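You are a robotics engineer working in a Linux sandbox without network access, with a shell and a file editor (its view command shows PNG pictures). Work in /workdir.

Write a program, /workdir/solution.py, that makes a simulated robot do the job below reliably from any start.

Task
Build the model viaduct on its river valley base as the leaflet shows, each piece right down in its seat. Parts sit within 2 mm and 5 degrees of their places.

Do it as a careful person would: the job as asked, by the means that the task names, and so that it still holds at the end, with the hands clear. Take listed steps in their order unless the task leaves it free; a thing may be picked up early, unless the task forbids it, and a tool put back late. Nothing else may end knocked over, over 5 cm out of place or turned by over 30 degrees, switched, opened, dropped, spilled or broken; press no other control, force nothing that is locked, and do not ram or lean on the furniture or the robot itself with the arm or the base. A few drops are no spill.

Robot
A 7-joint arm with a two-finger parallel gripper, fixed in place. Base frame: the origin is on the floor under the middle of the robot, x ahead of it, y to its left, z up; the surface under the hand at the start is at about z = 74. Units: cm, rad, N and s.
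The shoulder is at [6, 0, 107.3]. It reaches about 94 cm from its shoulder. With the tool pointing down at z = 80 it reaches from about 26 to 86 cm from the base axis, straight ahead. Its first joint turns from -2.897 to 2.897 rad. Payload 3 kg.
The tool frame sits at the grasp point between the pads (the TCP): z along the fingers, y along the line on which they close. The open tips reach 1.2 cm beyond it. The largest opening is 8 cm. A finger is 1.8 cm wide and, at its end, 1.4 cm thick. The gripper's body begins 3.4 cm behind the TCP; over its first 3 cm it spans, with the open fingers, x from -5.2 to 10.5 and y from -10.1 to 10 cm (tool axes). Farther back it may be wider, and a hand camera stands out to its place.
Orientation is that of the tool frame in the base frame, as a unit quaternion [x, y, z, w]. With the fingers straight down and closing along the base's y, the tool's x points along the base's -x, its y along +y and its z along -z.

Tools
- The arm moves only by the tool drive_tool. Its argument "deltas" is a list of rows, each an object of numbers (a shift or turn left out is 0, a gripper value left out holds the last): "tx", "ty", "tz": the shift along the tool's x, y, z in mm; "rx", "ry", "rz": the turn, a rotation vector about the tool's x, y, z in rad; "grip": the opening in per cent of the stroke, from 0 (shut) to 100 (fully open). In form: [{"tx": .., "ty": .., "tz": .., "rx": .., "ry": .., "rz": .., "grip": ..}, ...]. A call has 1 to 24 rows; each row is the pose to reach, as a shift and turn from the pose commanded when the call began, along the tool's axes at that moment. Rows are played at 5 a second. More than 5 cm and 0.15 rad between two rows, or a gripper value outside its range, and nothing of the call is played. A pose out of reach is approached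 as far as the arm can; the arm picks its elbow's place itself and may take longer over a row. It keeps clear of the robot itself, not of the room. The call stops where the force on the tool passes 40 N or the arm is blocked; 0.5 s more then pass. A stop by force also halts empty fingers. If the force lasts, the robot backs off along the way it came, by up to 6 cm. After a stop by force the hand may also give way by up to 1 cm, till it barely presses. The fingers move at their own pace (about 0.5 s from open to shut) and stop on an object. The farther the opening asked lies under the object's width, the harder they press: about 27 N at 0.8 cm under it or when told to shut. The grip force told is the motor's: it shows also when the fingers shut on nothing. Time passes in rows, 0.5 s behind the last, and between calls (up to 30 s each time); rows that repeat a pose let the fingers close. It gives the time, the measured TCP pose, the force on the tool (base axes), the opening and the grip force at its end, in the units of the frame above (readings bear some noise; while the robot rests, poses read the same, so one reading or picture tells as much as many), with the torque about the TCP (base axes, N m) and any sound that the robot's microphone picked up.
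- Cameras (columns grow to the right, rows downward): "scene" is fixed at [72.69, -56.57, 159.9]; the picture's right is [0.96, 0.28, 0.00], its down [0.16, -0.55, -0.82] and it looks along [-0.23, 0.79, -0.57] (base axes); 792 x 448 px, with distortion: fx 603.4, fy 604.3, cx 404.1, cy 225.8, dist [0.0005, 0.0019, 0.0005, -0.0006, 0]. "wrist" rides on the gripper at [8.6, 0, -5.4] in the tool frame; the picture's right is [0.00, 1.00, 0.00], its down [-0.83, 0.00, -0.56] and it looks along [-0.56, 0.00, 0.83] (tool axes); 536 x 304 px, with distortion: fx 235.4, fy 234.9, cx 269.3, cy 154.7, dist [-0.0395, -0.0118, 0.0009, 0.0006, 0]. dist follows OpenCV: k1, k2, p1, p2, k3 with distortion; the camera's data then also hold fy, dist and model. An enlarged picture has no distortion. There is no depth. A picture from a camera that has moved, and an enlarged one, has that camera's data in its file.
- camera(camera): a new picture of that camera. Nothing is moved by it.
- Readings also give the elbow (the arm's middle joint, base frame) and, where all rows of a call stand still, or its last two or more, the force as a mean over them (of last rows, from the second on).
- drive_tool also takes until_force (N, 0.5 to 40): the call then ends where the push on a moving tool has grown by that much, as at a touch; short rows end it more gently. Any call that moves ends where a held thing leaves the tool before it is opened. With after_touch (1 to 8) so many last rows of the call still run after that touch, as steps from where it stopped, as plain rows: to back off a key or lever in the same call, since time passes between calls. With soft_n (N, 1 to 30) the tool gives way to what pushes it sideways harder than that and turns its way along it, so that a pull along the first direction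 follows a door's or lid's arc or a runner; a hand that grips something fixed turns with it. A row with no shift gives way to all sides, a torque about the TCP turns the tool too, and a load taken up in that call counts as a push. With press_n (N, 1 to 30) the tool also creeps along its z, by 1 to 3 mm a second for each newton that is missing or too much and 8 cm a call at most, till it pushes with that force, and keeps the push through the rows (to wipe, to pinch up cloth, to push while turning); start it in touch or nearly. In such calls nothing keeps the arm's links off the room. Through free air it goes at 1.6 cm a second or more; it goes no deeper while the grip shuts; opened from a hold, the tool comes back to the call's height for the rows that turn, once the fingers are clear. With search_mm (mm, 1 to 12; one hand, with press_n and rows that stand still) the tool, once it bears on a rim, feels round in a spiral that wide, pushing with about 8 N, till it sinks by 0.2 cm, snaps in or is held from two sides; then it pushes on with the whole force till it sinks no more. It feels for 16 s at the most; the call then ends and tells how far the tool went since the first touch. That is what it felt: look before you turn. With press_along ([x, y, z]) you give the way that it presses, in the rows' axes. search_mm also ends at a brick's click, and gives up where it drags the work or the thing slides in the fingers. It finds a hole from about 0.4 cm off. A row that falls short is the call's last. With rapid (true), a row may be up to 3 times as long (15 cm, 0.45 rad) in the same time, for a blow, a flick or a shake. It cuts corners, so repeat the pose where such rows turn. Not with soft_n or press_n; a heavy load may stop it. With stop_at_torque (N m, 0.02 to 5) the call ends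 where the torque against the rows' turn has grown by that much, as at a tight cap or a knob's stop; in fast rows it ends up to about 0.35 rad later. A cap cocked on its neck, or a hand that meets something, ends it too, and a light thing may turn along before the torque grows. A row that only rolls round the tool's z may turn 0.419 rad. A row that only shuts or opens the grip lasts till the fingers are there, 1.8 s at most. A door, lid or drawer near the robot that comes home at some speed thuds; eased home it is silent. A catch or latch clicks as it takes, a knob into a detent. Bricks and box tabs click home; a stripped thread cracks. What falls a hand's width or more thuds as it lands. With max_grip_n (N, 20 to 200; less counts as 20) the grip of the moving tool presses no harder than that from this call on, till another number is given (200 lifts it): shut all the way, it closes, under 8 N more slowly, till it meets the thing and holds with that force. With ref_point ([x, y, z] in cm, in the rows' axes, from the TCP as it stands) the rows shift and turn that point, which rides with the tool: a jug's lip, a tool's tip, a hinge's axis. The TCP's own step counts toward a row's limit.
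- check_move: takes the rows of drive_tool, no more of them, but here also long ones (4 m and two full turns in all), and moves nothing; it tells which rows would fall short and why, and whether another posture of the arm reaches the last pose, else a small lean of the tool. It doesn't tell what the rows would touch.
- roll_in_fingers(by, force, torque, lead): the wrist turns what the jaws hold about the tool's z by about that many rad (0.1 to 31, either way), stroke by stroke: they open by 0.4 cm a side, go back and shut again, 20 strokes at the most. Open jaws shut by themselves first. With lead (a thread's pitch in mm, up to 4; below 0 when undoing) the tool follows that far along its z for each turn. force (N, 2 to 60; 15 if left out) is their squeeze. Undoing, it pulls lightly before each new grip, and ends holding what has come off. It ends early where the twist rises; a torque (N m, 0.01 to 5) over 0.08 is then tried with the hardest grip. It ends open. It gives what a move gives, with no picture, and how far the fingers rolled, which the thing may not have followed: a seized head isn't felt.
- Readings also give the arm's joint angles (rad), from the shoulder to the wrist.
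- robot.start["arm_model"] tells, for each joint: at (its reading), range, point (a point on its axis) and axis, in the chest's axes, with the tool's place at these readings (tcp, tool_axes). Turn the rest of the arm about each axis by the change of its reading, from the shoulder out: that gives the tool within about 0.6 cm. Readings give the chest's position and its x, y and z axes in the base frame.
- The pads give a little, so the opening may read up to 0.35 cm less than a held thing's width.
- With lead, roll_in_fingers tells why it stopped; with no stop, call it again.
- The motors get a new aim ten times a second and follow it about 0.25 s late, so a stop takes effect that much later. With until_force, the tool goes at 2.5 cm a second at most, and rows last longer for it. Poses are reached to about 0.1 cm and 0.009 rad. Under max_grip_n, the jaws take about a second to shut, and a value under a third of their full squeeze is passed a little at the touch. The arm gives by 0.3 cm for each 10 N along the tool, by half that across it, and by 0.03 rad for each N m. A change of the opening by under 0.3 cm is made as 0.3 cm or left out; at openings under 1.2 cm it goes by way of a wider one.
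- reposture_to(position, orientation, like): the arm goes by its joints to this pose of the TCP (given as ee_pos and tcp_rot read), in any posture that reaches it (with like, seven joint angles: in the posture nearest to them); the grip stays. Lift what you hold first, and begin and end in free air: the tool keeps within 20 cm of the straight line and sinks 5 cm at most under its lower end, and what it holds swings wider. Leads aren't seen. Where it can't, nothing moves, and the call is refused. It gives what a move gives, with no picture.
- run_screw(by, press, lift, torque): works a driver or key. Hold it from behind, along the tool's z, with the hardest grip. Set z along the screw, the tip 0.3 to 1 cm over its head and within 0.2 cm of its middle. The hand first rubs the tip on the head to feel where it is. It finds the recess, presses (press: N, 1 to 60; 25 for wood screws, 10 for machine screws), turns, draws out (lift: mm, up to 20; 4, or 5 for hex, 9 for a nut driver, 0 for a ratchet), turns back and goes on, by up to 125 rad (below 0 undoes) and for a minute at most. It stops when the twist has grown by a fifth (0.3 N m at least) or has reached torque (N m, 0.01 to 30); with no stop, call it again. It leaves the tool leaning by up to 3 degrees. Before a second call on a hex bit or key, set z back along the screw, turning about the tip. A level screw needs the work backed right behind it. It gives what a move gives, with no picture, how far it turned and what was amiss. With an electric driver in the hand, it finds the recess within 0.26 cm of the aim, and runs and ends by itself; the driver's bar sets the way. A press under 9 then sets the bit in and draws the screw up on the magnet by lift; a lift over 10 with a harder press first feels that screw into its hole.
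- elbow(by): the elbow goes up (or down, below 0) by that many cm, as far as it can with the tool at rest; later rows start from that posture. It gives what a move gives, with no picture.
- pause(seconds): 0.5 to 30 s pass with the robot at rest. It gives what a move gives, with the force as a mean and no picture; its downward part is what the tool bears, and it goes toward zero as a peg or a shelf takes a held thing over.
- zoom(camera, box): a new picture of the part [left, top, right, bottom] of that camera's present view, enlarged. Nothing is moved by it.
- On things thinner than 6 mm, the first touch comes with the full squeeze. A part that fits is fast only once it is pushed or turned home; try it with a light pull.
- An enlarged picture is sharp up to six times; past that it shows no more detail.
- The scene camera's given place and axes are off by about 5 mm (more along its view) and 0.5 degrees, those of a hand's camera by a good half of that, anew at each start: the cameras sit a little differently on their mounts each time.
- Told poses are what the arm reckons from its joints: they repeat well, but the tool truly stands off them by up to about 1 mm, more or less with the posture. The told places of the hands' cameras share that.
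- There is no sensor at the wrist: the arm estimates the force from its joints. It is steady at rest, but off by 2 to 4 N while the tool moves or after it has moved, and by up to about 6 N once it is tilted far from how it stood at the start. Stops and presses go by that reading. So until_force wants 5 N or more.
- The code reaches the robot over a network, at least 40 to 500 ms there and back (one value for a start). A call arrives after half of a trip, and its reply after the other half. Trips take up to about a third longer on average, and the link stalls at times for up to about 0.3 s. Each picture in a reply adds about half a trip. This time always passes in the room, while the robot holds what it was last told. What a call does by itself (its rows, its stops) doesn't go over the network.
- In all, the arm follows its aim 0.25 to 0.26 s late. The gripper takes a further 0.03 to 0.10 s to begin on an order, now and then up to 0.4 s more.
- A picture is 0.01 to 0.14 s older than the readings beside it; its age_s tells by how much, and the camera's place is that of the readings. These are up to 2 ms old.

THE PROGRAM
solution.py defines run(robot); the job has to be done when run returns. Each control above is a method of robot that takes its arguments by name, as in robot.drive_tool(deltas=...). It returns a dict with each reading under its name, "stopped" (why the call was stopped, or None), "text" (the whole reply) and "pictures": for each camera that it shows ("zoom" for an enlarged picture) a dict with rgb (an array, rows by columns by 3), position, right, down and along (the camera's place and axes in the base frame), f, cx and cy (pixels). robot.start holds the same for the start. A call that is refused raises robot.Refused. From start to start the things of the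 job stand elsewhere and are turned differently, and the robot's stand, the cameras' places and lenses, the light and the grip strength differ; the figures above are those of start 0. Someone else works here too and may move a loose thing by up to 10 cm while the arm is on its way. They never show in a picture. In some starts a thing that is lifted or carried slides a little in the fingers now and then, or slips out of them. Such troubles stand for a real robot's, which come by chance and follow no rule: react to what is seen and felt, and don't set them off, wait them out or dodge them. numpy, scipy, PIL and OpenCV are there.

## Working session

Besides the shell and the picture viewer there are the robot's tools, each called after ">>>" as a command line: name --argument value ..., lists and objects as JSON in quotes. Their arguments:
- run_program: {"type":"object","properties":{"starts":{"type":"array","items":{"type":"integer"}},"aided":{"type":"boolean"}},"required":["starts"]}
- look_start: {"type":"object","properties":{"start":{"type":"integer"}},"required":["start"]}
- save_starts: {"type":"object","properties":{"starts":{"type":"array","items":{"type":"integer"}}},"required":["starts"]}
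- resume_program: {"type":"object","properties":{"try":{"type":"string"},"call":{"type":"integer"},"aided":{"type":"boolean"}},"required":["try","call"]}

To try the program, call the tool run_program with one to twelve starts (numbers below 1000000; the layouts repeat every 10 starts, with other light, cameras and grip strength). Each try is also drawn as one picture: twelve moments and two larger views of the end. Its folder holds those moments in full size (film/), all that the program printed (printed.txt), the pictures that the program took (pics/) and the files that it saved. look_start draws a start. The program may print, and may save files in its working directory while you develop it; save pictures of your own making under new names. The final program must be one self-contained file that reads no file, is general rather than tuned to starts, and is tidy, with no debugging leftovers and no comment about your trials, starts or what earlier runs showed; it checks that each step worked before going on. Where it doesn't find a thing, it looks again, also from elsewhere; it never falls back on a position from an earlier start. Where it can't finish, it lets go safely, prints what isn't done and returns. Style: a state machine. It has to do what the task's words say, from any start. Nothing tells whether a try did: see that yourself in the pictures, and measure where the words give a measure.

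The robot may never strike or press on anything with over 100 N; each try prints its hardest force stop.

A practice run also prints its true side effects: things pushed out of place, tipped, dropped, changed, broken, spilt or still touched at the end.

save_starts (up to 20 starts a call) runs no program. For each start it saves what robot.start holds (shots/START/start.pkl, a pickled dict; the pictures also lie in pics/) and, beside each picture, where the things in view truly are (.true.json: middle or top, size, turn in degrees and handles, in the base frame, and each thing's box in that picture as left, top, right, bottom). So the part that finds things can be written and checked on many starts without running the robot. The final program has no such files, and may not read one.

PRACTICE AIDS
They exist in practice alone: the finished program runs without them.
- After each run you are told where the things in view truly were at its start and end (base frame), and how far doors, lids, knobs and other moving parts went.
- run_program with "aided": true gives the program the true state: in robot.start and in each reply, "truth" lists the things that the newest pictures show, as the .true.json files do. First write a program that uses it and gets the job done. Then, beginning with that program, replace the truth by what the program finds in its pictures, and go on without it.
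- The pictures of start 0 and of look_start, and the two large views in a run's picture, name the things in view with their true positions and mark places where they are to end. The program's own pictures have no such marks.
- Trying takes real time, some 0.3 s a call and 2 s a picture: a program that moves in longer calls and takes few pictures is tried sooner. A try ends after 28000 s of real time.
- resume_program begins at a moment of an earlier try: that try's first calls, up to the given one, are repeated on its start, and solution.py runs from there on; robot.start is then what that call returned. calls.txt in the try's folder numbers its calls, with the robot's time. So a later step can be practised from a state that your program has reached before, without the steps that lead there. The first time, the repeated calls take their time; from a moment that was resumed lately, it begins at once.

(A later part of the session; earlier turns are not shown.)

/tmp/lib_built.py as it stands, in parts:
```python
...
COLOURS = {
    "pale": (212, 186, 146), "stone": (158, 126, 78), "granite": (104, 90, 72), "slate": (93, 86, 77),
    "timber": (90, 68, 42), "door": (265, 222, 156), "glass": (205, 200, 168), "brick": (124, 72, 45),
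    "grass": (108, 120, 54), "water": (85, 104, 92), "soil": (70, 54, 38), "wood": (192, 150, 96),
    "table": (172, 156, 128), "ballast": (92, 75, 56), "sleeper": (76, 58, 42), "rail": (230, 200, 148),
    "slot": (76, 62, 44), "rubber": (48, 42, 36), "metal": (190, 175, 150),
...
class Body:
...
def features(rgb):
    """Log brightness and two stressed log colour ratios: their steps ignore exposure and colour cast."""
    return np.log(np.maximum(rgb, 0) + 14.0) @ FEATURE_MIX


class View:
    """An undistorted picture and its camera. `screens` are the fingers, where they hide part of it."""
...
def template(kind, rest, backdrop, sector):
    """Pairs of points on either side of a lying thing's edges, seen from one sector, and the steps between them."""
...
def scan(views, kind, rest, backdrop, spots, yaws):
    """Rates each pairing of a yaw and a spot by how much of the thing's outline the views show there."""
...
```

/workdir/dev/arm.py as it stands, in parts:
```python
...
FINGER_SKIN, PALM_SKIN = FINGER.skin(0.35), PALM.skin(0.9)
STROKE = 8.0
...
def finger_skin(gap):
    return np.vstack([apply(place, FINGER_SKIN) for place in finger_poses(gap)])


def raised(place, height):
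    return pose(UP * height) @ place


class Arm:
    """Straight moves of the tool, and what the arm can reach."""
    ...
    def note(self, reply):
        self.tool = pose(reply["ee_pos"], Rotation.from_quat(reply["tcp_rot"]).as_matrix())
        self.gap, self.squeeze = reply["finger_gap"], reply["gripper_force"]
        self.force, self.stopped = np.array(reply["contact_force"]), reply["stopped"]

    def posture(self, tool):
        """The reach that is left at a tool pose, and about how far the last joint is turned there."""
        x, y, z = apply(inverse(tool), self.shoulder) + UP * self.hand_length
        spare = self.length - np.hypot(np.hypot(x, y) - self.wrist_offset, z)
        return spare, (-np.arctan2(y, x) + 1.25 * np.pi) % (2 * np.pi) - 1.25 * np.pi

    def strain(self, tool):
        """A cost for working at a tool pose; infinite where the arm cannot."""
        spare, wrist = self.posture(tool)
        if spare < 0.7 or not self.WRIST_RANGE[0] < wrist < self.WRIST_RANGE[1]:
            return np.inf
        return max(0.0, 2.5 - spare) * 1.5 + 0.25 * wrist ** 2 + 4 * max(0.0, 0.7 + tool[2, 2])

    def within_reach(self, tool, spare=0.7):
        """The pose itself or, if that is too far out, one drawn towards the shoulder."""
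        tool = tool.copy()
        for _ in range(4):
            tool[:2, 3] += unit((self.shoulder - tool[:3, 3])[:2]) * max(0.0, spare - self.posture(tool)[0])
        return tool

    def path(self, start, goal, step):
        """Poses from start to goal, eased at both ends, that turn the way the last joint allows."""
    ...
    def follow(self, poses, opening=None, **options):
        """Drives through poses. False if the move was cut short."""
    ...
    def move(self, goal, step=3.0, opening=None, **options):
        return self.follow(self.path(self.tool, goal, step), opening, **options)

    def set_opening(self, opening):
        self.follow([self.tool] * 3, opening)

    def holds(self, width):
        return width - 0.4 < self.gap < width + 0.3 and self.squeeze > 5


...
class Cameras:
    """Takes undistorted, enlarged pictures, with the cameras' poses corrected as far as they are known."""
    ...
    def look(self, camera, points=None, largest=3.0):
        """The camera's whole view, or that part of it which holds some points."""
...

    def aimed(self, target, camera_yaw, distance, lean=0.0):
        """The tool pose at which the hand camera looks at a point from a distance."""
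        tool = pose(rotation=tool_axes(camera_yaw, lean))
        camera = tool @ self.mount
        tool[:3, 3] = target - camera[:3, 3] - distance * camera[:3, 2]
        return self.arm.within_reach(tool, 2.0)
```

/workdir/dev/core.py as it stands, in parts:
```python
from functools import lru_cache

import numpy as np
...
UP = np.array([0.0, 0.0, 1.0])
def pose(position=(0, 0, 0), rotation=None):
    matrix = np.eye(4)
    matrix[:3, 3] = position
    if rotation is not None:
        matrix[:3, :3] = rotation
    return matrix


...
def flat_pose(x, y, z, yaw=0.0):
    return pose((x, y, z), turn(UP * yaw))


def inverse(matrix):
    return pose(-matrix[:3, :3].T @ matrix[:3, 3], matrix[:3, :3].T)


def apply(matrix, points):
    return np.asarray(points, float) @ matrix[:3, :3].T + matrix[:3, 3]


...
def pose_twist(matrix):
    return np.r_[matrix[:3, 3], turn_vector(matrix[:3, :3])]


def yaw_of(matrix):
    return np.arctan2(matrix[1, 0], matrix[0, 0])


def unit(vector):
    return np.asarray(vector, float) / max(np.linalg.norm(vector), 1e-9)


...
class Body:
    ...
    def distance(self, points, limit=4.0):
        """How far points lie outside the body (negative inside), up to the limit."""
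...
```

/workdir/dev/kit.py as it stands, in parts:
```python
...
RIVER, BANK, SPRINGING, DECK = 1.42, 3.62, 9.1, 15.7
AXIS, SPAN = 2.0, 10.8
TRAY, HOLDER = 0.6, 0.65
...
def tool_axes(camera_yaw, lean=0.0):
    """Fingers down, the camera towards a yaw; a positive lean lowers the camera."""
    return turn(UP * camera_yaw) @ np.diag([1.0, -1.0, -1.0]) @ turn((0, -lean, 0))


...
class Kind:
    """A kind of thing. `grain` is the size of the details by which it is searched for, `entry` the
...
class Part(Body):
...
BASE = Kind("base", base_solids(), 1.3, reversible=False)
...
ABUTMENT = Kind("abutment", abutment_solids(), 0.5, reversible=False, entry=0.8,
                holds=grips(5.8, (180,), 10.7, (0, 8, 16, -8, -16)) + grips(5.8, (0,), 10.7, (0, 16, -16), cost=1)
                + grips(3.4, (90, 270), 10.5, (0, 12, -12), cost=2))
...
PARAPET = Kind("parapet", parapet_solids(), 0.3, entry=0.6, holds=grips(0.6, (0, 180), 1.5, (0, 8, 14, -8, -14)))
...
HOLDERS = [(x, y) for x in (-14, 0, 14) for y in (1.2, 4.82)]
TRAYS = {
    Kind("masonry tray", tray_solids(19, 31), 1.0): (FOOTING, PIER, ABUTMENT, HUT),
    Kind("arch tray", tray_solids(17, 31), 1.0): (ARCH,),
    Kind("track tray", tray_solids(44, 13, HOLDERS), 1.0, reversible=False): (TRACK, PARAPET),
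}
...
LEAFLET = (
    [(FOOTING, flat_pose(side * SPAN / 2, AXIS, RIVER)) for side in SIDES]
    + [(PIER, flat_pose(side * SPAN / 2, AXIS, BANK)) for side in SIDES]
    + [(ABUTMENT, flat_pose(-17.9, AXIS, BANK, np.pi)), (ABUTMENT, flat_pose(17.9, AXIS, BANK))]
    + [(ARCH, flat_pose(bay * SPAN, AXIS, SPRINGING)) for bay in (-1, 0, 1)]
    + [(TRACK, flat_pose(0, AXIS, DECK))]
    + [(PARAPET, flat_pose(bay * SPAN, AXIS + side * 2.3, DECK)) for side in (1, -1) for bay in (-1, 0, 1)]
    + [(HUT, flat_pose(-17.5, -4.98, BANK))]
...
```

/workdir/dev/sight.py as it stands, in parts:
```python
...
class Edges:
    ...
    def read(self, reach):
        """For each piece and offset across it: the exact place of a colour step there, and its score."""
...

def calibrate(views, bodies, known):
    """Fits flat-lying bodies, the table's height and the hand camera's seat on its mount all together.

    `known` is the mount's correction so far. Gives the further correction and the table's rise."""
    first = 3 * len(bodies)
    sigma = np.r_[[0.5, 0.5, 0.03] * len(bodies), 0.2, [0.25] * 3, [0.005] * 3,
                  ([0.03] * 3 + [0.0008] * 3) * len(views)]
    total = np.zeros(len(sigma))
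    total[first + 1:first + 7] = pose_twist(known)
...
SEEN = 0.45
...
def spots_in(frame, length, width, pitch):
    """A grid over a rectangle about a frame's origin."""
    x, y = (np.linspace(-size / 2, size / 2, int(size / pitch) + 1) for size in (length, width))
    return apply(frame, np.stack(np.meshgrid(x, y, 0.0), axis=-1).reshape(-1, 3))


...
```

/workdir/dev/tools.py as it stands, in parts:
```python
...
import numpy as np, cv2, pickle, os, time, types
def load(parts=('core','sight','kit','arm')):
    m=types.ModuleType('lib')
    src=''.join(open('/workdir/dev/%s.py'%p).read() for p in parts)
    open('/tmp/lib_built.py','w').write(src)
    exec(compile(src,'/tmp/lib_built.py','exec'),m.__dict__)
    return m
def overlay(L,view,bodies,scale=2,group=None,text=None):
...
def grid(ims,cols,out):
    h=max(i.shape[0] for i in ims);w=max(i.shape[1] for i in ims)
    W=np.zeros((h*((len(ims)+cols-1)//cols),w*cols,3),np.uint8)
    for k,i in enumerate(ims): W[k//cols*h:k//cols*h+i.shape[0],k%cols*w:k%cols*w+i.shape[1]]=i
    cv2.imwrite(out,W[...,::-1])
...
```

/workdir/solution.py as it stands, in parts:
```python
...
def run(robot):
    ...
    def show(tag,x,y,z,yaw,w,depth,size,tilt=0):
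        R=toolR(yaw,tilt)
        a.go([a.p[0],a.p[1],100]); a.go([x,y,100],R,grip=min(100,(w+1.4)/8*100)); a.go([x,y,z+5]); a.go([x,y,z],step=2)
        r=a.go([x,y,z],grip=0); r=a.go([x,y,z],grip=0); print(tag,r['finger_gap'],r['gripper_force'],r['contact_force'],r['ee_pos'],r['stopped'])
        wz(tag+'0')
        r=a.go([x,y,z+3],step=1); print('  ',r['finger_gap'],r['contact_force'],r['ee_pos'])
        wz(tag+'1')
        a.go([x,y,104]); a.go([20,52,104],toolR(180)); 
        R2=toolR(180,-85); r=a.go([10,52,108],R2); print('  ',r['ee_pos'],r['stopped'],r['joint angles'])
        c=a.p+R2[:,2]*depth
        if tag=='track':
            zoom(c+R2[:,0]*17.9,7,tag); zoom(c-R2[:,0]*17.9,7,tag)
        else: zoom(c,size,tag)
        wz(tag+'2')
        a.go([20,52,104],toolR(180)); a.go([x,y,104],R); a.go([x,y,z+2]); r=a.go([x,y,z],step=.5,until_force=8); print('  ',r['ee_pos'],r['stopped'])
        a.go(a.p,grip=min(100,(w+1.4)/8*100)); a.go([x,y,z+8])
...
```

```bash
cd /workdir; cat > dev/bench.py <<'EOF'


# ---------------------------------------------------------------- the bench, and planning

TABLE = 74.0


class Transfer:
    """One piece's way to its seat (`step` is its place in the leaflet) or to a stopover on a tray."""

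    def __init__(self, part, grip, openings, step=None, goal=None):
        self.part, self.grip, self.step, self.goal = part, grip, step, goal
        self.taking, self.leaving = openings
        self.held = inverse(grip.tool)
        self.attempts = 0


class Bench:
    """What is known of the things on the table, and how the hand can get at them."""

    def __init__(self, arm):
        self.arm, self.level = arm, TABLE
        self.base, self.trays, self.loose, self.built = None, [], [], {}

    @property
    def model(self):
        return [self.base, *self.built.values()] if self.base else []

    @property
    def things(self):
        return self.model + self.trays + self.loose

    def others(self, part):
        return [thing for thing in self.things if thing is not part]

    def seat(self, step):
        return self.base.pose @ LEAFLET[step][1]

    def lay_flat(self, base_pose):
        """Puts the base, with all that is built on it, level on the table."""
        self.base.pose = flat_pose(*base_pose[:2, 3], self.level, yaw_of(base_pose))
        for step, part in self.built.items():
            part.pose = self.seat(step)

    def missing(self, kind):
        wanted = sum(piece is kind and step not in self.built for step, (piece, _) in enumerate(LEAFLET))
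        return wanted - sum(part.kind is kind for part in self.loose)

    def room(self, points, scene):
        return min([points[:, 2].min() - self.level] + [body.distance(points, 1.5).min() for body in scene])

    def headroom(self, points, scene, margin):
        """How far points have to rise to be over everything that stands near or under them."""
        rise = self.level + margin - points[:, 2].min()
        for body in scene:
            corners = body.corners
            sides = ConvexHull(corners[:, :2]).equations
            over = (points[:, :2] @ sides[:, :2].T + sides[:, 2]).max(axis=1) < margin
            if over.any():
                rise = max(rise, corners[:, 2].max() + margin - points[over, 2].min())
        return rise

    def opening(self, part, grip, scene):
        """How wide the fingers can open round a part where it is; None if the hand or arm has no room there."""
        tool = part.pose @ grip.tool
        palm = apply(tool, PALM_SKIN)
        if self.room(palm, scene) < 0.6 or part.distance(palm).min() < 0.25:
            return None
        if self.arm.forearm_room(tool, np.vstack([body.corners for body in scene])) < 1.0:
            return None
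        for play in (1.8, 1.2, 0.7):
            gap = min(grip.width + play, STROKE)
            if self.room(apply(tool, finger_skin(gap)), scene) > 0.12:
                return gap
        return None

    def ways_to_take(self, part, scene):
        """Yields (cost, grip, opening), the easiest first."""
        rated = [(grip.cost + self.arm.strain(part.pose @ grip.tool), grip) for grip in part.kind.grips]
        for cost, grip in sorted(rated, key=lambda entry: entry[0]):
            opening = self.opening(part, grip, scene) if cost < np.inf else None
            if opening:
                yield cost, grip, opening

    def to_seat(self, parts, step):
        """The easiest way to carry one of some parts straight to a seat."""
        kind, rated = LEAFLET[step][0], []
        for part, end, grip in product(parts, kind.ends, kind.grips):
            cost = self.arm.strain(part.pose @ grip.tool) + self.arm.strain(self.seat(step) @ end @ grip.tool)
            rated.append((cost + grip.cost, part, end, grip))
        for cost, part, end, grip in sorted(rated, key=lambda entry: entry[0]):
            if cost == np.inf:
                break
            scene = self.others(part)
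            taking = self.opening(part, grip, scene)
            leaving = taking and self.opening(Part(kind, self.seat(step) @ end), grip, scene)
            if leaving:
                return Transfer(part, grip, (taking, leaving), step, LEAFLET[step][1] @ end)
        return None

    def free_places(self, part, rest):
        """Poses on the trays at which a part would lie clear of everything else."""
        kind, scene = part.kind, self.others(part)
        for tray in self.trays:
            length, width = tray.shape.high[:2] * 2
            for yaw in np.arange(12) * np.pi / 6:
                lying = flat_pose(0, 0, TRAY, yaw) @ kind.rests[rest]
                span = np.abs(apply(lying, kind.shape.hull)[:, :2]).max(axis=0) * 2 + 1
                if span[0] > length or span[1] > width:
                    continue
                for spot in spots_in(np.eye(4), length - span[0], width - span[1], 2.5):
                    place = tray.pose @ pose(spot) @ lying
                    skin = apply(place, kind.skin)
                    skin = skin[skin[:, 2] < self.level + TRAY + 1.5] + UP * 0.3
                    if tray.distance(skin).min() > 0.15 and all(
                            body.distance(skin, 1.5).min() >= 1.5 for body in scene if body is not tray):
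                        yield place

    def to_stopover(self, part, rest=0):
        """The easiest way to set a part down on a tray, where it can be taken again with an upright hand."""
        scene = self.others(part)
        ways = list(islice(self.ways_to_take(part, scene), 6))
        places = list(self.free_places(part, rest)) if ways else []
        rated = [(cost + self.arm.strain(place @ grip.tool), place, grip, taking)
                 for place, (cost, grip, taking) in product(places, ways)]
        for cost, place, grip, taking in sorted(rated, key=lambda entry: entry[0]):
            if cost == np.inf:
                break
            stand_in = Part(part.kind, place)
            leaving = self.opening(stand_in, grip, scene)
            if leaving and any(cost < 4 for cost, _, _ in islice(self.ways_to_take(stand_in, scene), 1)):
                return Transfer(part, grip, (taking, leaving), goal=place)
        return None

    def shut_in(self, step):
        """The loose parts that can be taken now, but no longer once a step is done."""
        piece = Part(LEAFLET[step][0], self.seat(step))
        return [part for part in self.loose if part.kind is not piece.kind
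                and not any(self.ways_to_take(part, self.others(part) + [piece]))
                and any(self.ways_to_take(part, self.others(part)))]
EOF
cat > dev/builder.py <<'EOF'


# ---------------------------------------------------------------- the state machine

# Where the hand camera looks from, in the base's frame: the point looked at, camera yaw and lean in degrees.
STATIONS = [(-28, -6, 290, 0), (-14, -6, 345, 12), (0, -8, 270, -15), (0, -8, 270, 20), (14, -6, 195, 0),
            (34, -8, 230, 12), (34, -8, 310, 0)]
LYING = np.array([0.3, 0.3, 0.06, 0.003, 0.003, 0.03])
STANDING = np.array([0.12, 0.12, 0.08, 0.003, 0.003, 0.005])
IN_HAND = np.array([0.2, 0.08, 0.2, 0.012, 0.04, 0.012])
SEATED = np.array([0.15, 0.15, 0.2, 0.02, 0.02, 0.02])
PUSH = 14.0


class Builder:
    """Each state is a method that does one thing, checks it and returns the state that follows."""

    def __init__(self, robot):
        self.arm = Arm(robot)
        self.cameras = Cameras(robot, self.arm)
        self.bench = Bench(self.arm)
        self.job, self.carrying = None, False
        self.setbacks = Counter()

    def run(self):
        state = self.find_base
        while state:
            state = state()

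    # ---- helpers

    def setback(self, reason, limit, state):
        """Goes on with a state, unless the same thing has gone wrong too often for the present step."""
        key = reason, len(self.bench.built)
        self.setbacks[key] += 1
        if self.setbacks[key] <= limit:
            return state
        print(f"Giving up: {reason}.")
        return self.give_up

    def outline(self, tool):
        """Points on the hand and on what it carries, with the tool at a pose."""
        points = [PALM_SKIN, finger_skin(self.arm.gap)]
        if self.carrying:
            points.append(apply(self.job.held, self.job.part.kind.skin))
        return apply(tool, np.vstack(points))

    def obstacles(self):
        return self.bench.others(self.job.part if self.carrying else None)

    def above(self, tool, margin):
        return raised(tool, max(0.0, self.bench.headroom(self.outline(tool), self.obstacles(), margin)))

    def travel(self, goal, opening=None):
        """Up, across over everything that stands in between, and down to a pose."""
        arm = self.arm
        height = max(self.above(place, 2.5)[2, 3] for place in [arm.tool] + arm.path(arm.tool, goal, 4.0))
        start, end = (arm.within_reach(raised(place, height - place[2, 3])) for place in (arm.tool, goal))
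        return (arm.follow(arm.path(arm.tool, start, 2.5) + arm.path(start, end, 3.5), None)
                and arm.move(goal, 2.5, opening))

    def target(self):
        job = self.job
        return job.goal if job.step is None else self.bench.base.pose @ job.goal

    def hover(self, height, aside=0.0):
        """The tool pose that holds the part over its goal."""
        shift = UP * height + self.bench.base.pose[:3, 0] * aside
        return pose(shift) @ self.target() @ inverse(self.job.held)

    def refit(self, views, group, frame, sigma, widen=(1, 4)):
        """Locates things near their known poses, with more leeway if need be. They stay as they were on failure."""
        before = [body.pose for body in group]
        for factor in widen:
            if locate(views, group, self.bench.things, frame, sigma * factor) > SEEN:
                return True
            for body, place in zip(group, before):
                body.pose = place
        return False

    def refit_model(self, views, frame):
        self.bench.lay_flat(self.bench.base.pose)
        return self.refit(views, self.bench.model, frame, STANDING)

    def calibrate(self, views):
        correction, rise = calibrate(views, self.bench.things, self.cameras.correction["wrist"])
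        self.cameras.correction["wrist"] = self.cameras.correction["wrist"] @ correction
        self.bench.level += rise

    def pictures_of(self, points):
        return [self.cameras.look("wrist"), self.cameras.look("wrist", points)]

    # ---- taking stock

    def find_base(self):
        arm, bench = self.arm, self.bench
        spots = spots_in(flat_pose(*arm.shoulder[:2], bench.level), 176, 176, 1.5)
        spots = spots[np.abs(np.linalg.norm(spots[:, :2] - arm.shoulder[:2], axis=1) - 60) < 28]
        for camera in ("scene", "wrist"):
            for bench.base in search([self.cameras.look(camera)], BASE, [], spots, "table"):
                return self.survey
        return self.setback("the base is not to be seen", 6, self.find_base)

    def survey(self):
        arm, bench = self.arm, self.bench
        arm.move(raised(arm.tool, max(0.0, bench.level + 24 - arm.tool[2, 3])), opening=STROKE)
        tools = [self.cameras.aimed(apply(bench.base.pose, (x, y, 0)), yaw_of(bench.base.pose) + np.radians(yaw),
                                    np.radians(lean), 24) for x, y, yaw, lean in STATIONS]
        if np.linalg.norm((tools[-1] - arm.tool)[:3, 3]) < np.linalg.norm((tools[0] - arm.tool)[:3, 3]):
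            tools.reverse()
        views = []
        for tool in tools:
            arm.move(tool, 4.0)
            views.append(self.cameras.look("wrist"))
        if not self.refit(views, bench.model, bench.base.pose, LYING * (2, 2, 1, 0, 0, 0.6), (1,)):
            return self.setback("the base is not to be seen", 6, self.find_base)
        self.calibrate(views)
        around = spots_in(bench.base.pose @ flat_pose(0, -8, 0), 110, 50, 1.3)
        for tray_kind, kinds in TRAYS.items():
            for tray in search(views, tray_kind, bench.things, around, "table"):
                bench.trays.append(tray)
                for kind in kinds:
                    bench.loose += self.search_tray(views, tray, kind)
        self.calibrate(views)
        return self.select

    def search_tray(self, views, tray, kind):
        """Finds the pieces of a kind that stand square on a tray."""
        if kind is PARAPET:
            spots = np.vstack([spots_in(tray.pose @ flat_pose(x, y, TRAY + HOLDER), 0.6, 0.6, 0.3) for x, y in HOLDERS])
        else:
            spots = spots_in(raised(tray.pose, TRAY), *tray.shape.high[:2] * 2, kind.grain)
        yaws = yaw_of(tray.pose) + np.arange(2 if kind.reversible else 4) * np.pi / 2
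        return search(views, kind, self.bench.things, spots, "wood", self.bench.missing(kind), yaws)

    # ---- one piece

    def select(self):
        bench = self.bench
        step = min(set(range(len(LEAFLET))) - set(bench.built), default=None)
        if step is None:
            return self.finish
        parts = [part for part in bench.loose if part.kind is LEAFLET[step][0]]
        stopovers = (bench.to_stopover(part) for part in bench.shut_in(step))
        self.job = (next(filter(None, stopovers), None) or bench.to_seat(parts, step)
                    or next(filter(None, map(bench.to_stopover, parts)), None))
        if not self.job:
            return self.setback(f"no {LEAFLET[step][0].name} can be taken", 0, self.select)
        return self.approach

    def approach(self):
        """Hovers over the part and looks whether it lies where it is thought to."""
        job = self.job
        for _ in range(2):
            aim = job.part.pose @ job.grip.tool
            self.travel(self.above(aim, 1.8), job.taking)
            views = [self.cameras.look("wrist", job.part.corners, 2.0)]
            if not self.refit(views, [job.part], flat_pose(*job.part.middle), LYING):
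                return self.setback(f"the {job.part.kind.name} is not where it was", 0, self.select)
            if offset(job.part.pose @ job.grip.tool, aim) < 0.6:
                return self.grasp
        return self.setback("the part keeps moving", 4, self.select)

    def grasp(self):
        arm, job = self.arm, self.job
        aim = job.part.pose @ job.grip.tool
        arm.move(raised(aim, arm.tool[2, 3] - aim[2, 3]))
        if arm.move(aim, 0.5, until_force=8):
            arm.move(aim)
            arm.set_opening(0)
            if arm.holds(job.grip.width):
                job.held = inverse(arm.tool) @ job.part.pose
                self.carrying = True
                return self.carry
            arm.set_opening(job.taking)
        arm.move(self.above(arm.tool, 1.8), 1.5)
        return self.setback(f"the {job.part.kind.name} could not be gripped", 3, self.approach)

    def carry(self):
        arm = self.arm
        lifted = arm.move(raised(arm.tool, 1.5), 0.5) and self.travel(self.above(self.hover(0), 1.5))
        if not arm.holds(self.job.grip.width):
            return self.setback("the part slipped out", 0, self.select)
        return self.align

    def measure(self):
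        """Finds the held part and the model in the same pictures, so that the camera's errors cancel."""
        arm, job = self.arm, self.job
        job.part.pose = arm.tool @ job.held
        views = self.pictures_of(np.vstack([job.part.corners, apply(self.target(), job.part.shape.hull)]))
        job.part.pose = arm.tool @ job.held
        if not self.refit(views, [job.part], arm.tool, IN_HAND):
            return False
        job.held = inverse(arm.tool) @ job.part.pose
        return job.step is None or self.refit_model(views, self.target())

    def settle(self, height, aside=0.0):
        """Corrects the hand till the part hangs true over its goal."""
        for _ in range(4):
            if not self.measure():
                return False
            aim = self.hover(height, aside)
            error = offset(aim @ self.job.held, self.job.part.pose, self.job.part.shape.hull, 2)
            self.arm.move(aim, 0.5, until_force=8)
            if error < 0.15:
                return True
        return False

    def align(self):
        """Brings the part down beside its neighbours to just over its seat."""
        arm, bench, job = self.arm, self.bench, self.job
        kind = job.part.kind
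        low = kind.entry + 0.4
        column = np.vstack([apply(raised(self.target(), low + rise), kind.skin) for rise in (0.6, 2, 4)])
        rooms = {aside: bench.room(column + bench.base.pose[:3, 0] * aside, bench.model) for aside in (0, 0.3, -0.3)}
        aside = 0 if rooms[0] > 0.25 else max(rooms, key=rooms.get)
        high = bench.headroom(apply(self.target(), kind.skin), self.obstacles(), 0.6)
        if not (self.settle(max(high, low + 0.6), aside) and arm.move(self.hover(low, aside), 0.3, until_force=8)):
            arm.move(self.above(arm.tool, 1.0), 1.0)
            return self.setback(f"the {kind.name} cannot be brought to its seat", 3, self.align)
        if not self.settle(low):
            arm.move(self.above(arm.tool, 1.0), 1.0)
            return self.setback(f"the {kind.name} cannot be brought to its seat", 3, self.align)
        return self.insert

    def insert(self):
        arm, job = self.arm, self.job
        arm.move(self.hover(-0.8), 0.12, until_force=PUSH if job.step is not None else 6)
        proud = (arm.tool @ job.held)[2, 3] - self.target()[2, 3]
        if proud < 0.2:
            return self.release
        arm.move(self.hover(job.part.kind.entry + 0.4), 0.5)
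        return self.setback(f"the {job.part.kind.name} does not go into its seat", 3, self.align)

    def release(self):
        arm, job = self.arm, self.job
        job.part.pose = self.target()
        arm.set_opening(job.leaving)
        self.carrying = False
        arm.move(self.above(arm.tool, 1.8), 1.0)
        return self.verify

    def verify(self):
        bench, job = self.bench, self.job
        if job.step is None:
            return self.select
        views = self.pictures_of(job.part.corners)
        if self.refit_model(views, self.target()):
            job.part.pose = self.target()
            if self.refit(views, [job.part], self.target(), SEATED):
                if offset(job.part.pose, self.target(), job.part.shape.hull) < 0.25:
                    bench.loose.remove(job.part)
                    bench.built[job.step] = job.part
                    bench.lay_flat(bench.base.pose)
                    return self.select
        return self.setback(f"the {job.part.kind.name} is not seated", 0, self.select)

    # ---- ending

    def finish(self):
        self.arm.move(self.arm.within_reach(raised(self.arm.tool, 8)))
        print("The viaduct is built.")

    def give_up(self):
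        undone = Counter(kind.name for step, (kind, _) in enumerate(LEAFLET) if step not in self.bench.built)
        print("Not done:", ", ".join(f"{count} x {name}" for name, count in undone.items()))


def run(robot):
    Builder(robot).run()
EOF
python3 - <<'EOF'
import re
p='/workdir/dev/core.py'; s=open(p).read()
s=s.replace("from functools import lru_cache\n","from collections import Counter\nfrom functools import lru_cache\nfrom itertools import islice, product\n")
s=s.replace('''def unit(vector):''','''def offset(first, second, points=((0, 0, 0), (5, 0, 0), (0, 5, 0)), axes=3):
    """How far apart two poses put the same points, at most. With two axes, height does not count."""
    return np.linalg.norm((apply(first, points) - apply(second, points))[:, :axes], axis=1).max()


def unit(vector):''')
open(p,'w').write(s)
p='/workdir/dev/arm.py'; s=open(p).read()
s=s.replace('''    def strain(self, tool):
        """A cost for working at a tool pose; infinite where the arm cannot."""
        spare, wrist = self.posture(tool)
        if spare < 0.7 or not self.WRIST_RANGE[0] < wrist < self.WRIST_RANGE[1]:
            return np.inf
''','''    def forearm_room(self, tool, points):
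        """How far points are from the wrist and the forearm, taken to run straight to the shoulder."""
        inward = unit(apply(inverse(tool), self.shoulder) * (1, 1, 0))
        wrist = apply(tool, inward * self.wrist_offset - UP * self.hand_length)
        along = unit(self.shoulder - wrist)
        nearest = wrist + np.outer(((points - wrist) @ along).clip(0), along)
        return np.linalg.norm(points - nearest, axis=1).min() - 7.0

    def strain(self, tool):
        """A cost for working at a tool pose and just over it; infinite where the arm cannot."""
        spare, wrist = self.posture(tool)
        spare = min(spare, self.posture(raised(tool, 5))[0])
        if spare < 0.7 or tool[2, 2] > -0.55 or not self.WRIST_RANGE[0] < wrist < self.WRIST_RANGE[1]:
            return np.inf
''')
s=s.replace('''    def aimed(self, target, camera_yaw, distance, lean=0.0):
        """The tool pose at which the hand camera looks at a point from a distance."""
        tool = pose(rotation=tool_axes(camera_yaw, lean))
        camera = tool @ self.mount
        tool[:3, 3] = target - camera[:3, 3] - distance * camera[:3, 2]
''','''    def aimed(self, target, camera_yaw, lean, height):
        """The tool pose, at a height over a point, from which the hand camera looks at that point."""
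        tool = pose(rotation=tool_axes(camera_yaw, lean))
        camera = tool @ self.mount
        tool[:3, 3] = target - camera[:3, 3] + camera[:3, 2] * (height + camera[2, 3]) / camera[2, 2]
''')
open(p,'w').write(s)
p='/workdir/dev/kit.py'; s=open(p).read()
s=s.replace("[(ABUTMENT, flat_pose(-17.9, AXIS, BANK, np.pi)), (ABUTMENT, flat_pose(17.9, AXIS, BANK))]","[(ABUTMENT, flat_pose(17.9, AXIS, BANK)), (ABUTMENT, flat_pose(-17.9, AXIS, BANK, np.pi))]")
s=s.replace("SPRINGING)) for bay in (-1, 0, 1)]","SPRINGING)) for bay in (-1, 1, 0)]")
s=s.replace("for side in (1, -1) for bay in (-1, 0, 1)]","for side in (1, -1) for bay in (-1, 1, 0)]")
open(p,'w').write(s)
EOF
cat > dev/trailer.py <<'EOF'


# ================= DEV TRAILER (never part of the final file) =================
import sys as _sys
_sys.path.insert(0, '/workdir/dev')
import devhook as _devhook
run = _devhook.wrap(globals())
EOF
cat > dev/devhook.py <<'EOF'
"""dev-only logging: log.txt, overlays in dbg/, pickled views, state snapshots for resume"""
import os, time, json, pickle, types, traceback, io, zlib
import numpy as np, cv2
import tools
class Stop(Exception): pass
def f(a,n=2): return '['+' '.join('%.*f'%(n,x) for x in np.ravel(a))+']'
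def wrap(G):
    L=types.SimpleNamespace(**G)
    def run(robot):
        cfg=json.load(open('/workdir/dev/cfg.json'))
        os.makedirs('dbg',exist_ok=True); os.makedirs('snap',exist_ok=True)
        fh=open('log.txt','w'); t0=time.time(); S=types.SimpleNamespace(calls=0,n=0,clock=0,state='',depth=0,notes=[])
        def log(*a): print(*a,file=fh,flush=True)
        statics={}
        for k in [v for v in G.values() if isinstance(v,L.Kind)]+list(L.TRAYS):
            statics['k'+k.name]=k; statics['s'+k.name]=k.shape
            for i,g in enumerate(k.grips): statics['g%s%d'%(k.name,i)]=g
        statics['finger']=L.FINGER; statics['palm']=L.PALM
        for k,v in G.items():
            if isinstance(v,type) and v.__module__==L.Kind.__module__: statics['c'+k]=v
        class Proxy:
            Refused=robot.Refused; start=robot.start
            def __getattr__(s,name):
                fn=getattr(robot,name)
                def call(**kw):
                    S.calls+=1; r=fn(**kw); S.clock=r.get('clock',S.clock)
                    if name!='zoom' and 'ee_pos' in r:
                        opt={k:v for k,v in kw.items() if k!='deltas'}
                        T=L.pose(r['ee_pos'],L.Rotation.from_quat(r['tcp_rot']).as_matrix())
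                        log('   #%d %s n=%d %s -> %s yaw%.1f lean%.1f F%s gap%.2f/%.0f'%(S.calls,name[:5],len(kw.get('deltas',())),opt or '',f(r['ee_pos']),np.degrees(L.yaw_of(T)),np.degrees(np.arccos(min(1,-T[2,2]))),f(r['contact_force'],1),r['finger_gap'],r['gripper_force']),'J'+f(r['joint angles'],1) if cfg.get('joints') else '',('STOP '+str(r['stopped'])) if r['stopped'] else '', ('SOUND '+str(r['sound'])) if r.get('sound') else '')
                        if r['stopped'] or cfg.get('text'): log('      TEXT',r['text'][:260].replace('\n',' | '))
                    return r
                return call
        proxy=Proxy(); statics['robot']=proxy
        ids={id(v):k for k,v in statics.items()}
        class P(pickle.Pickler):
            def persistent_id(s,o): return ids.get(id(o))
        class U(pickle.Unpickler):
            def persistent_load(s,k): return statics[k]
        def dump(o,path):
            b=io.BytesIO(); P(b).dump(o); open(path,'wb').write(zlib.compress(b.getvalue(),1))
        def slim(v): return dict(rgb=v.rgb.astype(np.uint8),f=v.f,centre=v.centre,pose=v.pose,screens=[('finger' if b.shape is L.FINGER else 'palm',b.pose) for b in v.screens])
        loc0,search0,cal0=G['locate'],G['search'],G['calibrate']
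        def locate(views,group,scene,frame,sigma,*a,**k):
            if S.depth: return loc0(views,group,scene,frame,sigma,*a,**k)
            before=group[0].pose.copy(); t=time.time()
            rec=dict(views=[slim(v) for v in views],scene=[(b.kind.name,b.pose.copy(),b in group) for b in list(scene)+[g for g in group if g not in scene]],frame=frame,sigma=sigma) if cfg.get('record') else None
            q=loc0(views,group,scene,frame,sigma,*a,**k); S.n+=1
            tw=L.pose_twist(L.inverse(frame)@group[0].pose@L.inverse(before)@frame)
            name=group[0].kind.name
            log('   L%03d %s q=%.2f d=%s r=%s (%.1fs)'%(S.n,name,q,f(tw[:3]),f(np.degrees(tw[3:]),1),time.time()-t))
            if rec: rec['q']=q; open('dbg/%03d.pkl'%S.n,'wb').write(zlib.compress(pickle.dumps(rec),1))
            if cfg.get('overlay') or q<0.6:
                sc=[b for b in scene if b not in group]+list(group)
                tools.grid([tools.overlay(L,v,sc,1,group,'L%d %s %s %.2f'%(S.n,S.state,name,q)) for v in views],min(2,len(views)),'dbg/%03d.jpg'%S.n)
            return q
        def search(views,kind,scene,spots,*a,**k):
            S.depth+=1; t=time.time()
            try: r=search0(views,kind,scene,spots,*a,**k)
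            finally: S.depth-=1
            log('   search %s spots=%d views=%d (%.1fs):'%(kind.name,len(spots),len(views),time.time()-t),' '.join(f(p.pose[:3,3])+'%.1f'%np.degrees(L.yaw_of(p.pose))+('' if p.pose[2,2]>.99 else 'TILT%.0f'%np.degrees(np.arccos(np.clip(p.pose[2,2],-1,1)))) for p in r))
            return r
        def calibrate(views,bodies,known):
            t=time.time(); S.n+=1
            if cfg.get('record'): open('dbg/%03d_cal.pkl'%S.n,'wb').write(zlib.compress(pickle.dumps(dict(views=[slim(v) for v in views],scene=[(b.kind.name,b.pose.copy(),True) for b in bodies],known=known)),1))
            c,rise=cal0(views,bodies,known); tw=L.pose_twist(known@c)
            log('   calibrate %s %s rise %.3f (%.1fs)'%(f(tw[:3],3),f(tw[3:],4),rise,time.time()-t))
            if cfg.get('overlay'): tools.grid([tools.overlay(L,v,bodies,1) for v in views],3,'dbg/%03d_cal.jpg'%S.n)
            return c,rise
        G.update(locate=locate,search=search,calibrate=calibrate)
        B=L.Builder; sb0=B.setback
        def setback(self,reason,*a,**k):
            log('!! SETBACK',reason); S.notes.append('%d:%s'%(len(self.bench.built),reason)); return sb0(self,reason,*a,**k)
        B.setback=setback
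        try:
            if cfg.get('resume'):
                b=B.__new__(B); d,name=U(io.BytesIO(zlib.decompress(open(cfg['resume'],'rb').read()))).load(); b.__dict__.update(d)
                state=getattr(b,cfg.get('resume_state') or name); S.calls=int(os.path.basename(cfg['resume']).split('_')[0])
            else:
                b=B(proxy); state=b.first_state() if hasattr(b,'first_state') else b.find_base
                for fr in b.cameras.frames.values(): fr.rgb=None
            while state:
                S.state=state.__name__; j=b.job
                log('%s  [built %d, clock %.0f, real %.0f, call %d]'%(S.state.upper(),len(b.bench.built),S.clock,time.time()-t0,S.calls),
                    '%s step %s at %s lean %.0f open %s'%(j.part.kind.name,j.step,f(j.part.pose[:3,3]),np.degrees(np.arccos(-j.grip.tool[2,2])),f([j.taking,j.leaving],1)) if j and S.state=='approach' else '')
                if S.state in cfg.get('snap',['select','align']): dump((b.__dict__,S.state),'snap/%04d_%s.pkl'%(S.calls,S.state))
                if S.state=='select' and len(b.bench.built)>=cfg.get('stop_built',99): break
                if len(S.notes)>cfg.get('max_setbacks',99): break
                if 'hook' in cfg:
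                    import importlib; state=importlib.import_module(cfg['hook']).before(L,b,state,S,log,cfg) or state
                state=b.advance(state) if hasattr(b,'advance') else state()
            print('built %d calls %d clock %.0f real %.0f'%(len(b.bench.built),S.calls,S.clock,time.time()-t0),'; '.join(S.notes)[:600])
        except Exception:
            log(traceback.format_exc()); print(traceback.format_exc()[-900:])
        finally:
            G.update(locate=loc0,search=search0,calibrate=cal0); B.setback=sb0; fh.close()
    return run
EOF
cat > dev/build.sh <<'EOF'
#!/bin/sh
# build.sh dev|final
cd /workdir/dev
cat core.py sight.py kit.py arm.py bench.py builder.py > ../solution.py
[ "$1" = final ] || cat trailer.py >> ../solution.py
python3 -m py_compile ../solution.py && wc -l ../solution.py
EOF
chmod +x dev/build.sh; echo '{"overlay":1,"record":1,"stop_built":2,"joints":1}' > dev/cfg.json; dev/build.sh dev
sed -i "s/def load(parts=('core','sight','kit','arm'))/def load(parts=('core','sight','kit','arm','bench','builder'))/" dev/tools.py; df -h /workdir /tmp | tail -2
```

```text
1259 ../solution.py
/dev/vda        252G  1.6G   80G   2% /
/dev/vda        252G  1.6G   80G   2% /
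```

>>> run_program --starts '[6]'

```text
start 6: the program ran to its end; ended at 30 s after 16 calls; force stops 0; side effects: none; picture: runs/007_start6/film.png
truly, at the start (base frame, cm): river valley base middle [44.6, 59.4, 76.2], turned -41.0 degrees; pier footing middle [49.9, 24.9, 76.1], turned -47.0 degrees; viaduct pier middle [58.8, 30.4, 77.6], turned -47.0 degrees; viaduct abutment middle [65.6, 37.8, 81.9], turned -47.0 degrees; pier footing middle [54.1, 20.3, 76.1], turned -47.0 degrees; viaduct pier middle [64.3, 24.5, 77.6], turned -47.0 degrees; viaduct abutment middle [71.9, 31.1, 81.9], turned -47.0 degrees; viaduct arch middle [6.7, 72.3, 77.9], turned -50.0 degrees; viaduct arch middle [14.6, 79.0, 77.9], turned -50.0 degrees; viaduct arch middle [22.6, 85.8, 77.9], turned -50.0 degrees; ballasted track middle [29.0, 43.1, 75.2], turned -45.0 degrees; brick parapet middle [22.8, 56.7, 76.0], turned -45.0 degrees; brick parapet middle [32.7, 46.8, 76.0], turned -45.0 degrees; brick parapet middle [42.6, 36.9, 76.0], turned -45.0 degrees; brick parapet middle [25.3, 59.3, 76.0], turned -45.0 degrees; brick parapet middle [35.2, 49.4, 76.0], turned -45.0 degrees
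truly, at the end (base frame, cm): river valley base middle [44.6, 59.4, 76.2], turned -41.0 degrees; pier footing middle [49.9, 24.9, 76.1], turned -47.0 degrees; viaduct pier middle [58.8, 30.4, 77.6], turned -47.0 degrees; viaduct abutment middle [65.6, 37.8, 81.9], turned -47.0 degrees; pier footing middle [54.1, 20.3, 76.1], turned -47.0 degrees; viaduct pier middle [64.3, 24.5, 77.6], turned -47.0 degrees; viaduct abutment middle [71.9, 31.1, 81.9], turned -47.0 degrees; viaduct arch middle [6.7, 72.3, 77.9], turned -50.0 degrees; viaduct arch middle [14.6, 79.0, 77.9], turned -50.0 degrees; viaduct arch middle [22.6, 85.8, 77.9], turned -50.0 degrees; ballasted track middle [29.0, 43.1, 75.2], turned -45.0 degrees; brick parapet middle [22.8, 56.7, 76.0], turned -45.0 degrees; brick parapet middle [32.7, 46.8, 76.0], turned -45.0 degrees; brick parapet middle [42.6, 36.9, 76.0], turned -45.0 degrees; brick parapet middle [25.3, 59.3, 76.0], turned -45.0 degrees; brick parapet middle [35.2, 49.4, 76.0], turned -45.0 degrees
Giving up: no pier footing can be taken.
Not done: 2 x pier footing, 2 x pier, 2 x abutment, 3 x arch, 1 x track, 6 x parapet, 1 x hut
built 0 calls 16 clock 30 real 53 0:no pier footing can be taken
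```

```bash
cd /workdir; cat runs/007_start6/log.txt; ls runs/007_start6/dbg
```

```text
FIND_BASE  [built 0, clock 0, real 0, call 0] 
   search base spots=9304 views=1 (2.3s): [44.71 59.11 73.99]-41.1
SURVEY  [built 0, clock 0, real 4, call 1] 
   #2 drive n=2  -> [53.96 7.01 103.88] yaw180.0 lean0.0 F[0.2 0.0 -0.1] gap8.00/0 J[0.1 -0.1 0.0 2.3 0.0 1.0 0.1]  
   #3 drive n=17  -> [64.82 19.42 97.97] yaw-91.3 lean0.2 F[-1.3 -0.8 0.3] gap8.00/0 J[0.2 0.3 0.1 1.9 -0.0 0.9 -1.2]  
   #5 drive n=18  -> [46.43 27.79 97.99] yaw-170.9 lean12.3 F[1.6 -0.1 1.4] gap8.00/0 J[0.4 -0.1 0.3 2.5 -0.1 0.5 0.6]  
   #7 drive n=9  -> [41.11 50.30 97.93] yaw154.0 lean0.3 F[-0.3 -1.1 -0.3] gap8.00/0 J[0.6 0.3 0.4 1.9 -0.2 0.9 1.5]  
   #9 drive n=18  -> [22.28 33.49 97.93] yaw-131.4 lean20.2 F[0.8 0.5 0.3] gap8.00/0 J[0.9 -0.5 0.3 3.0 0.1 0.4 0.2]  
   #11 drive n=9  -> [36.88 50.03 97.95] yaw-130.9 lean15.1 F[-0.9 -1.1 -0.4] gap8.00/0 J[0.8 0.4 0.2 1.8 -0.0 1.3 0.2]  
   #13 drive n=20  -> [40.76 48.08 98.03] yaw-56.2 lean11.9 F[-0.4 -0.7 -0.7] gap8.00/0 J[0.5 0.2 0.4 2.1 0.2 0.8 -1.4]  
   #15 drive n=11  -> [15.66 62.54 97.80] yaw-111.2 lean0.3 F[-0.6 -0.5 -0.5] gap8.00/0 J[1.1 0.4 0.3 1.8 -0.2 1.0 0.3]  
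   L001 base q=0.66 d=[-0.44 0.17 0.00] r=[-0.0 -0.0 -0.4] (0.1s)
   calibrate [0.057 -0.122 -0.103] [0.0010 -0.0029 -0.0017] rise -0.088 (0.2s)
   search masonry tray spots=3315 views=7 (4.9s): 
   search arch tray spots=3315 views=7 (4.5s): 
   search track tray spots=3315 views=7 (10.8s): 
   calibrate [0.046 -0.128 -0.091] [0.0009 -0.0026 -0.0017] rise -0.007 (0.2s)
SELECT  [built 0, clock 30, real 53, call 16] 
!! SETBACK no pier footing can be taken
GIVE_UP  [built 0, clock 30, real 53, call 16] 
001.jpg
001.pkl
002_cal.jpg
002_cal.pkl
003_cal.jpg
003_cal.pkl
```

View /workdir/runs/007_start6/dbg/003_cal.jpg

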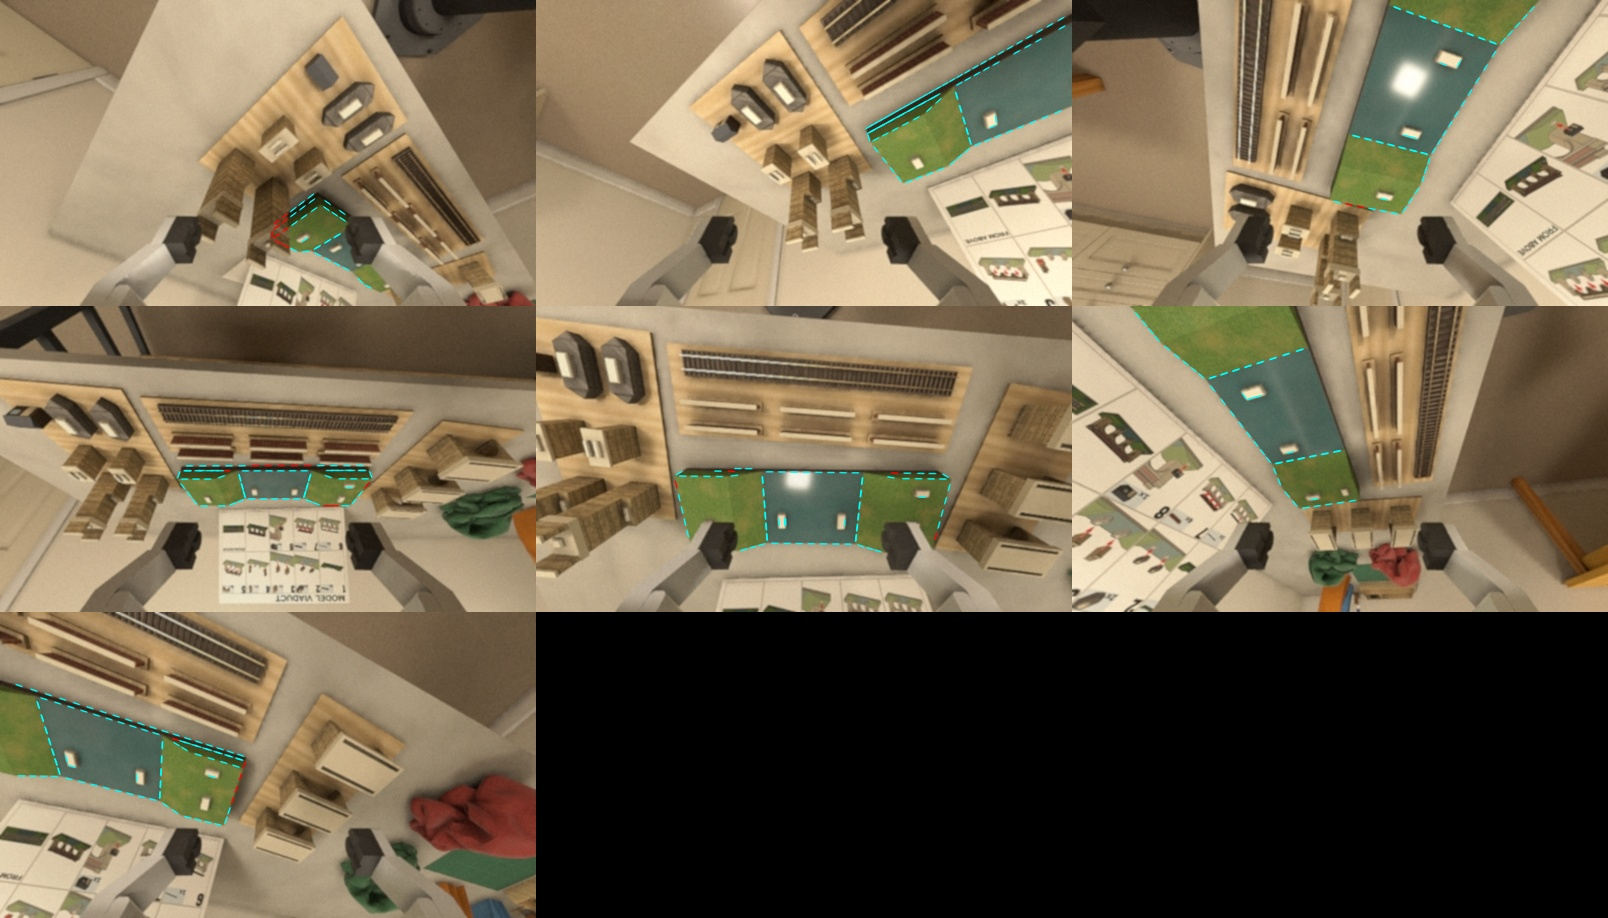

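```bash
cd /workdir; cat >> dev/tools.py <<'EOF'
import zlib
def kinds(L): return {k.name:k for k in [v for v in L.__dict__.values() if isinstance(v,L.Kind)]+list(L.TRAYS)}
def unslim(L,d):
    v=L.View(d['rgb'],d['f'],d['centre'],d['pose'].copy()); v.screens=[L.Body(L.FINGER if n=='finger' else L.PALM,p) for n,p in d['screens']]; return v
def record(L,path):
    r=pickle.loads(zlib.decompress(open(path,'rb').read())); K=kinds(L)
    views=[unslim(L,v) for v in r['views']]; scene=[L.Part(K[n],p.copy()) for n,p,g in r['scene']]
    return views,scene,[b for b,e in zip(scene,r['scene']) if e[2]],r
def f(a,n=2): return '['+' '.join('%.*f'%(n,x) for x in np.ravel(a))+']'
EOF
cat > /tmp/t3.py <<'EOF'
import sys,time,pickle,json; sys.path.insert(0,'/workdir/dev')
from tools import *
L=load(); K=kinds(L)
views,scene,group,r=record(L,'/workdir/runs/007_start6/dbg/003_cal.pkl')
base=scene[0]
around=L.spots_in(base.pose@L.flat_pose(0,-8,0),110,50,1.3)
T={'masonry tray':(61.16,27.02,-47.2),'arch tray':(14.62,79.03,-49.7),'track tray':(31.8,45.91,-45.08)}
for n,(x,y,a) in T.items():
    k=K[n]; p=L.Part(k,L.flat_pose(x,y,74,np.radians(a)))
    print(n,[len(L.template(k,0,'table',s)[2]) for s in (20,40,70)], L.template(k,0,'table',40)[2][:3])
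    print(L.scan(views,k,0,'table',np.array([[x,y,74.]]),[np.radians(a)]), L.locate(views,[p],scene,p.pose,np.array([.3,.3,.05,0,0,.02])),f(p.pose[:3,3]))
print(L.features(np.array(L.COLOURS['wood'],float))-L.features(np.array(L.COLOURS['table'],float)))
v=views[4]; print(v.rgb[140:150,250:260].mean((0,1)),v.rgb[95:100,250:260].mean((0,1)),v.rgb[78:82,250:260].mean((0,1)),v.rgb[15:25,100:120].mean((0,1)))
EOF
python3 /tmp/t3.py
```

```text
masonry tray [41, 25, 44] [[ 0.03864294 -0.30373532 -0.3461345 ]
 [ 0.03864294 -0.30373532 -0.3461345 ]
 [ 0.03864294 -0.30373532 -0.3461345 ]]
[[0.3964853]] 0.2943249373821396 [61.11 27.14 73.98]
arch tray [19, 23, 40] [[ 0.03864294 -0.30373532 -0.3461345 ]
 [ 0.03864294 -0.30373532 -0.3461345 ]
 [ 0.03864294 -0.30373532 -0.3461345 ]]
[[0.28456568]] 0.32194300993997044 [14.64 79.02 73.99]
track tray [25, 30, 48] [[ 0.03864294 -0.30373532 -0.3461345 ]
 [ 0.03864294 -0.30373532 -0.3461345 ]
 [ 0.03864294 -0.30373532 -0.3461345 ]]
[[0.40898525]] 0.41461727025287975 [31.70 45.92 73.94]
[-0.03864294  0.30373531  0.34613452]
[168.1  151.52 125.56] [147.36 116.9   76.82] [145.35  118.175  81.925] [195.685 175.645 145.31 ]
```

```bash
cd /workdir; cat > /tmp/t3.py <<'EOF'
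import sys,time,pickle,json; sys.path.insert(0,'/workdir/dev')
from tools import *
L=load(); K=kinds(L)
views,scene,group,r=record(L,'/workdir/runs/007_start6/dbg/003_cal.pkl')
T={'masonry tray':(61.16,27.02,-47.2),'arch tray':(14.62,79.03,-49.7),'track tray':(31.8,45.91,-45.08)}
tr=[L.Part(K[n],L.flat_pose(x,y,74,np.radians(a))) for n,(x,y,a) in T.items()]
P=[('pier footing',49.91,24.8,-47.2),('pier footing',54.12,20.25,-47.2),('pier',58.83,30.32,-47.2),('pier',64.27,24.45,-47.2),('abutment',66.07,37.22,-47.2),('abutment',72.33,30.46,-47.2),('hut',58.47,15.54,-47.2),('arch',6.68,72.31,-49.7),('arch',14.62,79.04,-49.7),('arch',22.56,85.78,-49.7),('track',28.98,43.1,-45.08)]
ps=[L.Part(K[n],L.flat_pose(x,y,74.6,np.radians(a))) for n,x,y,a in P]
ps+=[L.Part(K['parapet'],tr[2].pose@L.flat_pose(x,y,1.25)) for x,y in L.HOLDERS]
grid([overlay(L,views[i],scene+tr+ps,2) for i in (0,4,6,2)],2,'/tmp/o.jpg')
for p in tr+ps:
    b=p.pose.copy(); print(p.kind.name,round(L.locate(views,[p],scene+tr+ps,p.pose,np.array([.2,.2,.05,0,0,.02])),2),f(p.pose[:3,3]-b[:3,3]), f(L.scan(views,p.kind,0,'wood' if p in ps else 'table',b[None,:3,3],[L.yaw_of(b)])))
EOF
python3 /tmp/t3.py
```

```text
masonry tray 0.44 [-0.04 0.10 -0.02] [0.40]
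arch tray 0.61 [0.02 -0.01 -0.01] [0.28]
track tray 0.56 [-0.09 0.02 -0.06] [0.41]
pier footing 0.71 [-0.08 0.04 -0.02] [0.70]
pier footing 0.73 [-0.08 0.04 -0.03] [0.66]
pier 0.68 [-0.11 0.05 -0.02] [0.56]
pier 0.67 [-0.09 0.04 -0.02] [0.48]
abutment 0.71 [-0.13 0.07 -0.05] [0.49]
abutment 0.7 [-0.11 0.10 -0.04] [0.42]
hut 0.69 [-0.07 0.05 -0.02] [0.58]
arch 0.58 [-0.01 -0.07 0.00] [0.43]
arch 0.56 [-0.04 -0.08 -0.01] [0.38]
arch 0.62 [-0.06 -0.10 -0.01] [0.39]
track 0.0 [0.00 0.00 0.00] [0.53]
parapet 0.73 [-0.04 -0.03 -0.00] [0.53]
parapet 0.75 [-0.08 -0.03 -0.00] [0.41]
parapet 0.74 [-0.04 0.01 -0.01] [0.63]
parapet 0.72 [-0.09 0.01 -0.01] [0.56]
parapet 0.69 [-0.04 0.00 -0.01] [0.60]
parapet 0.74 [-0.07 -0.02 -0.01] [0.50]
```

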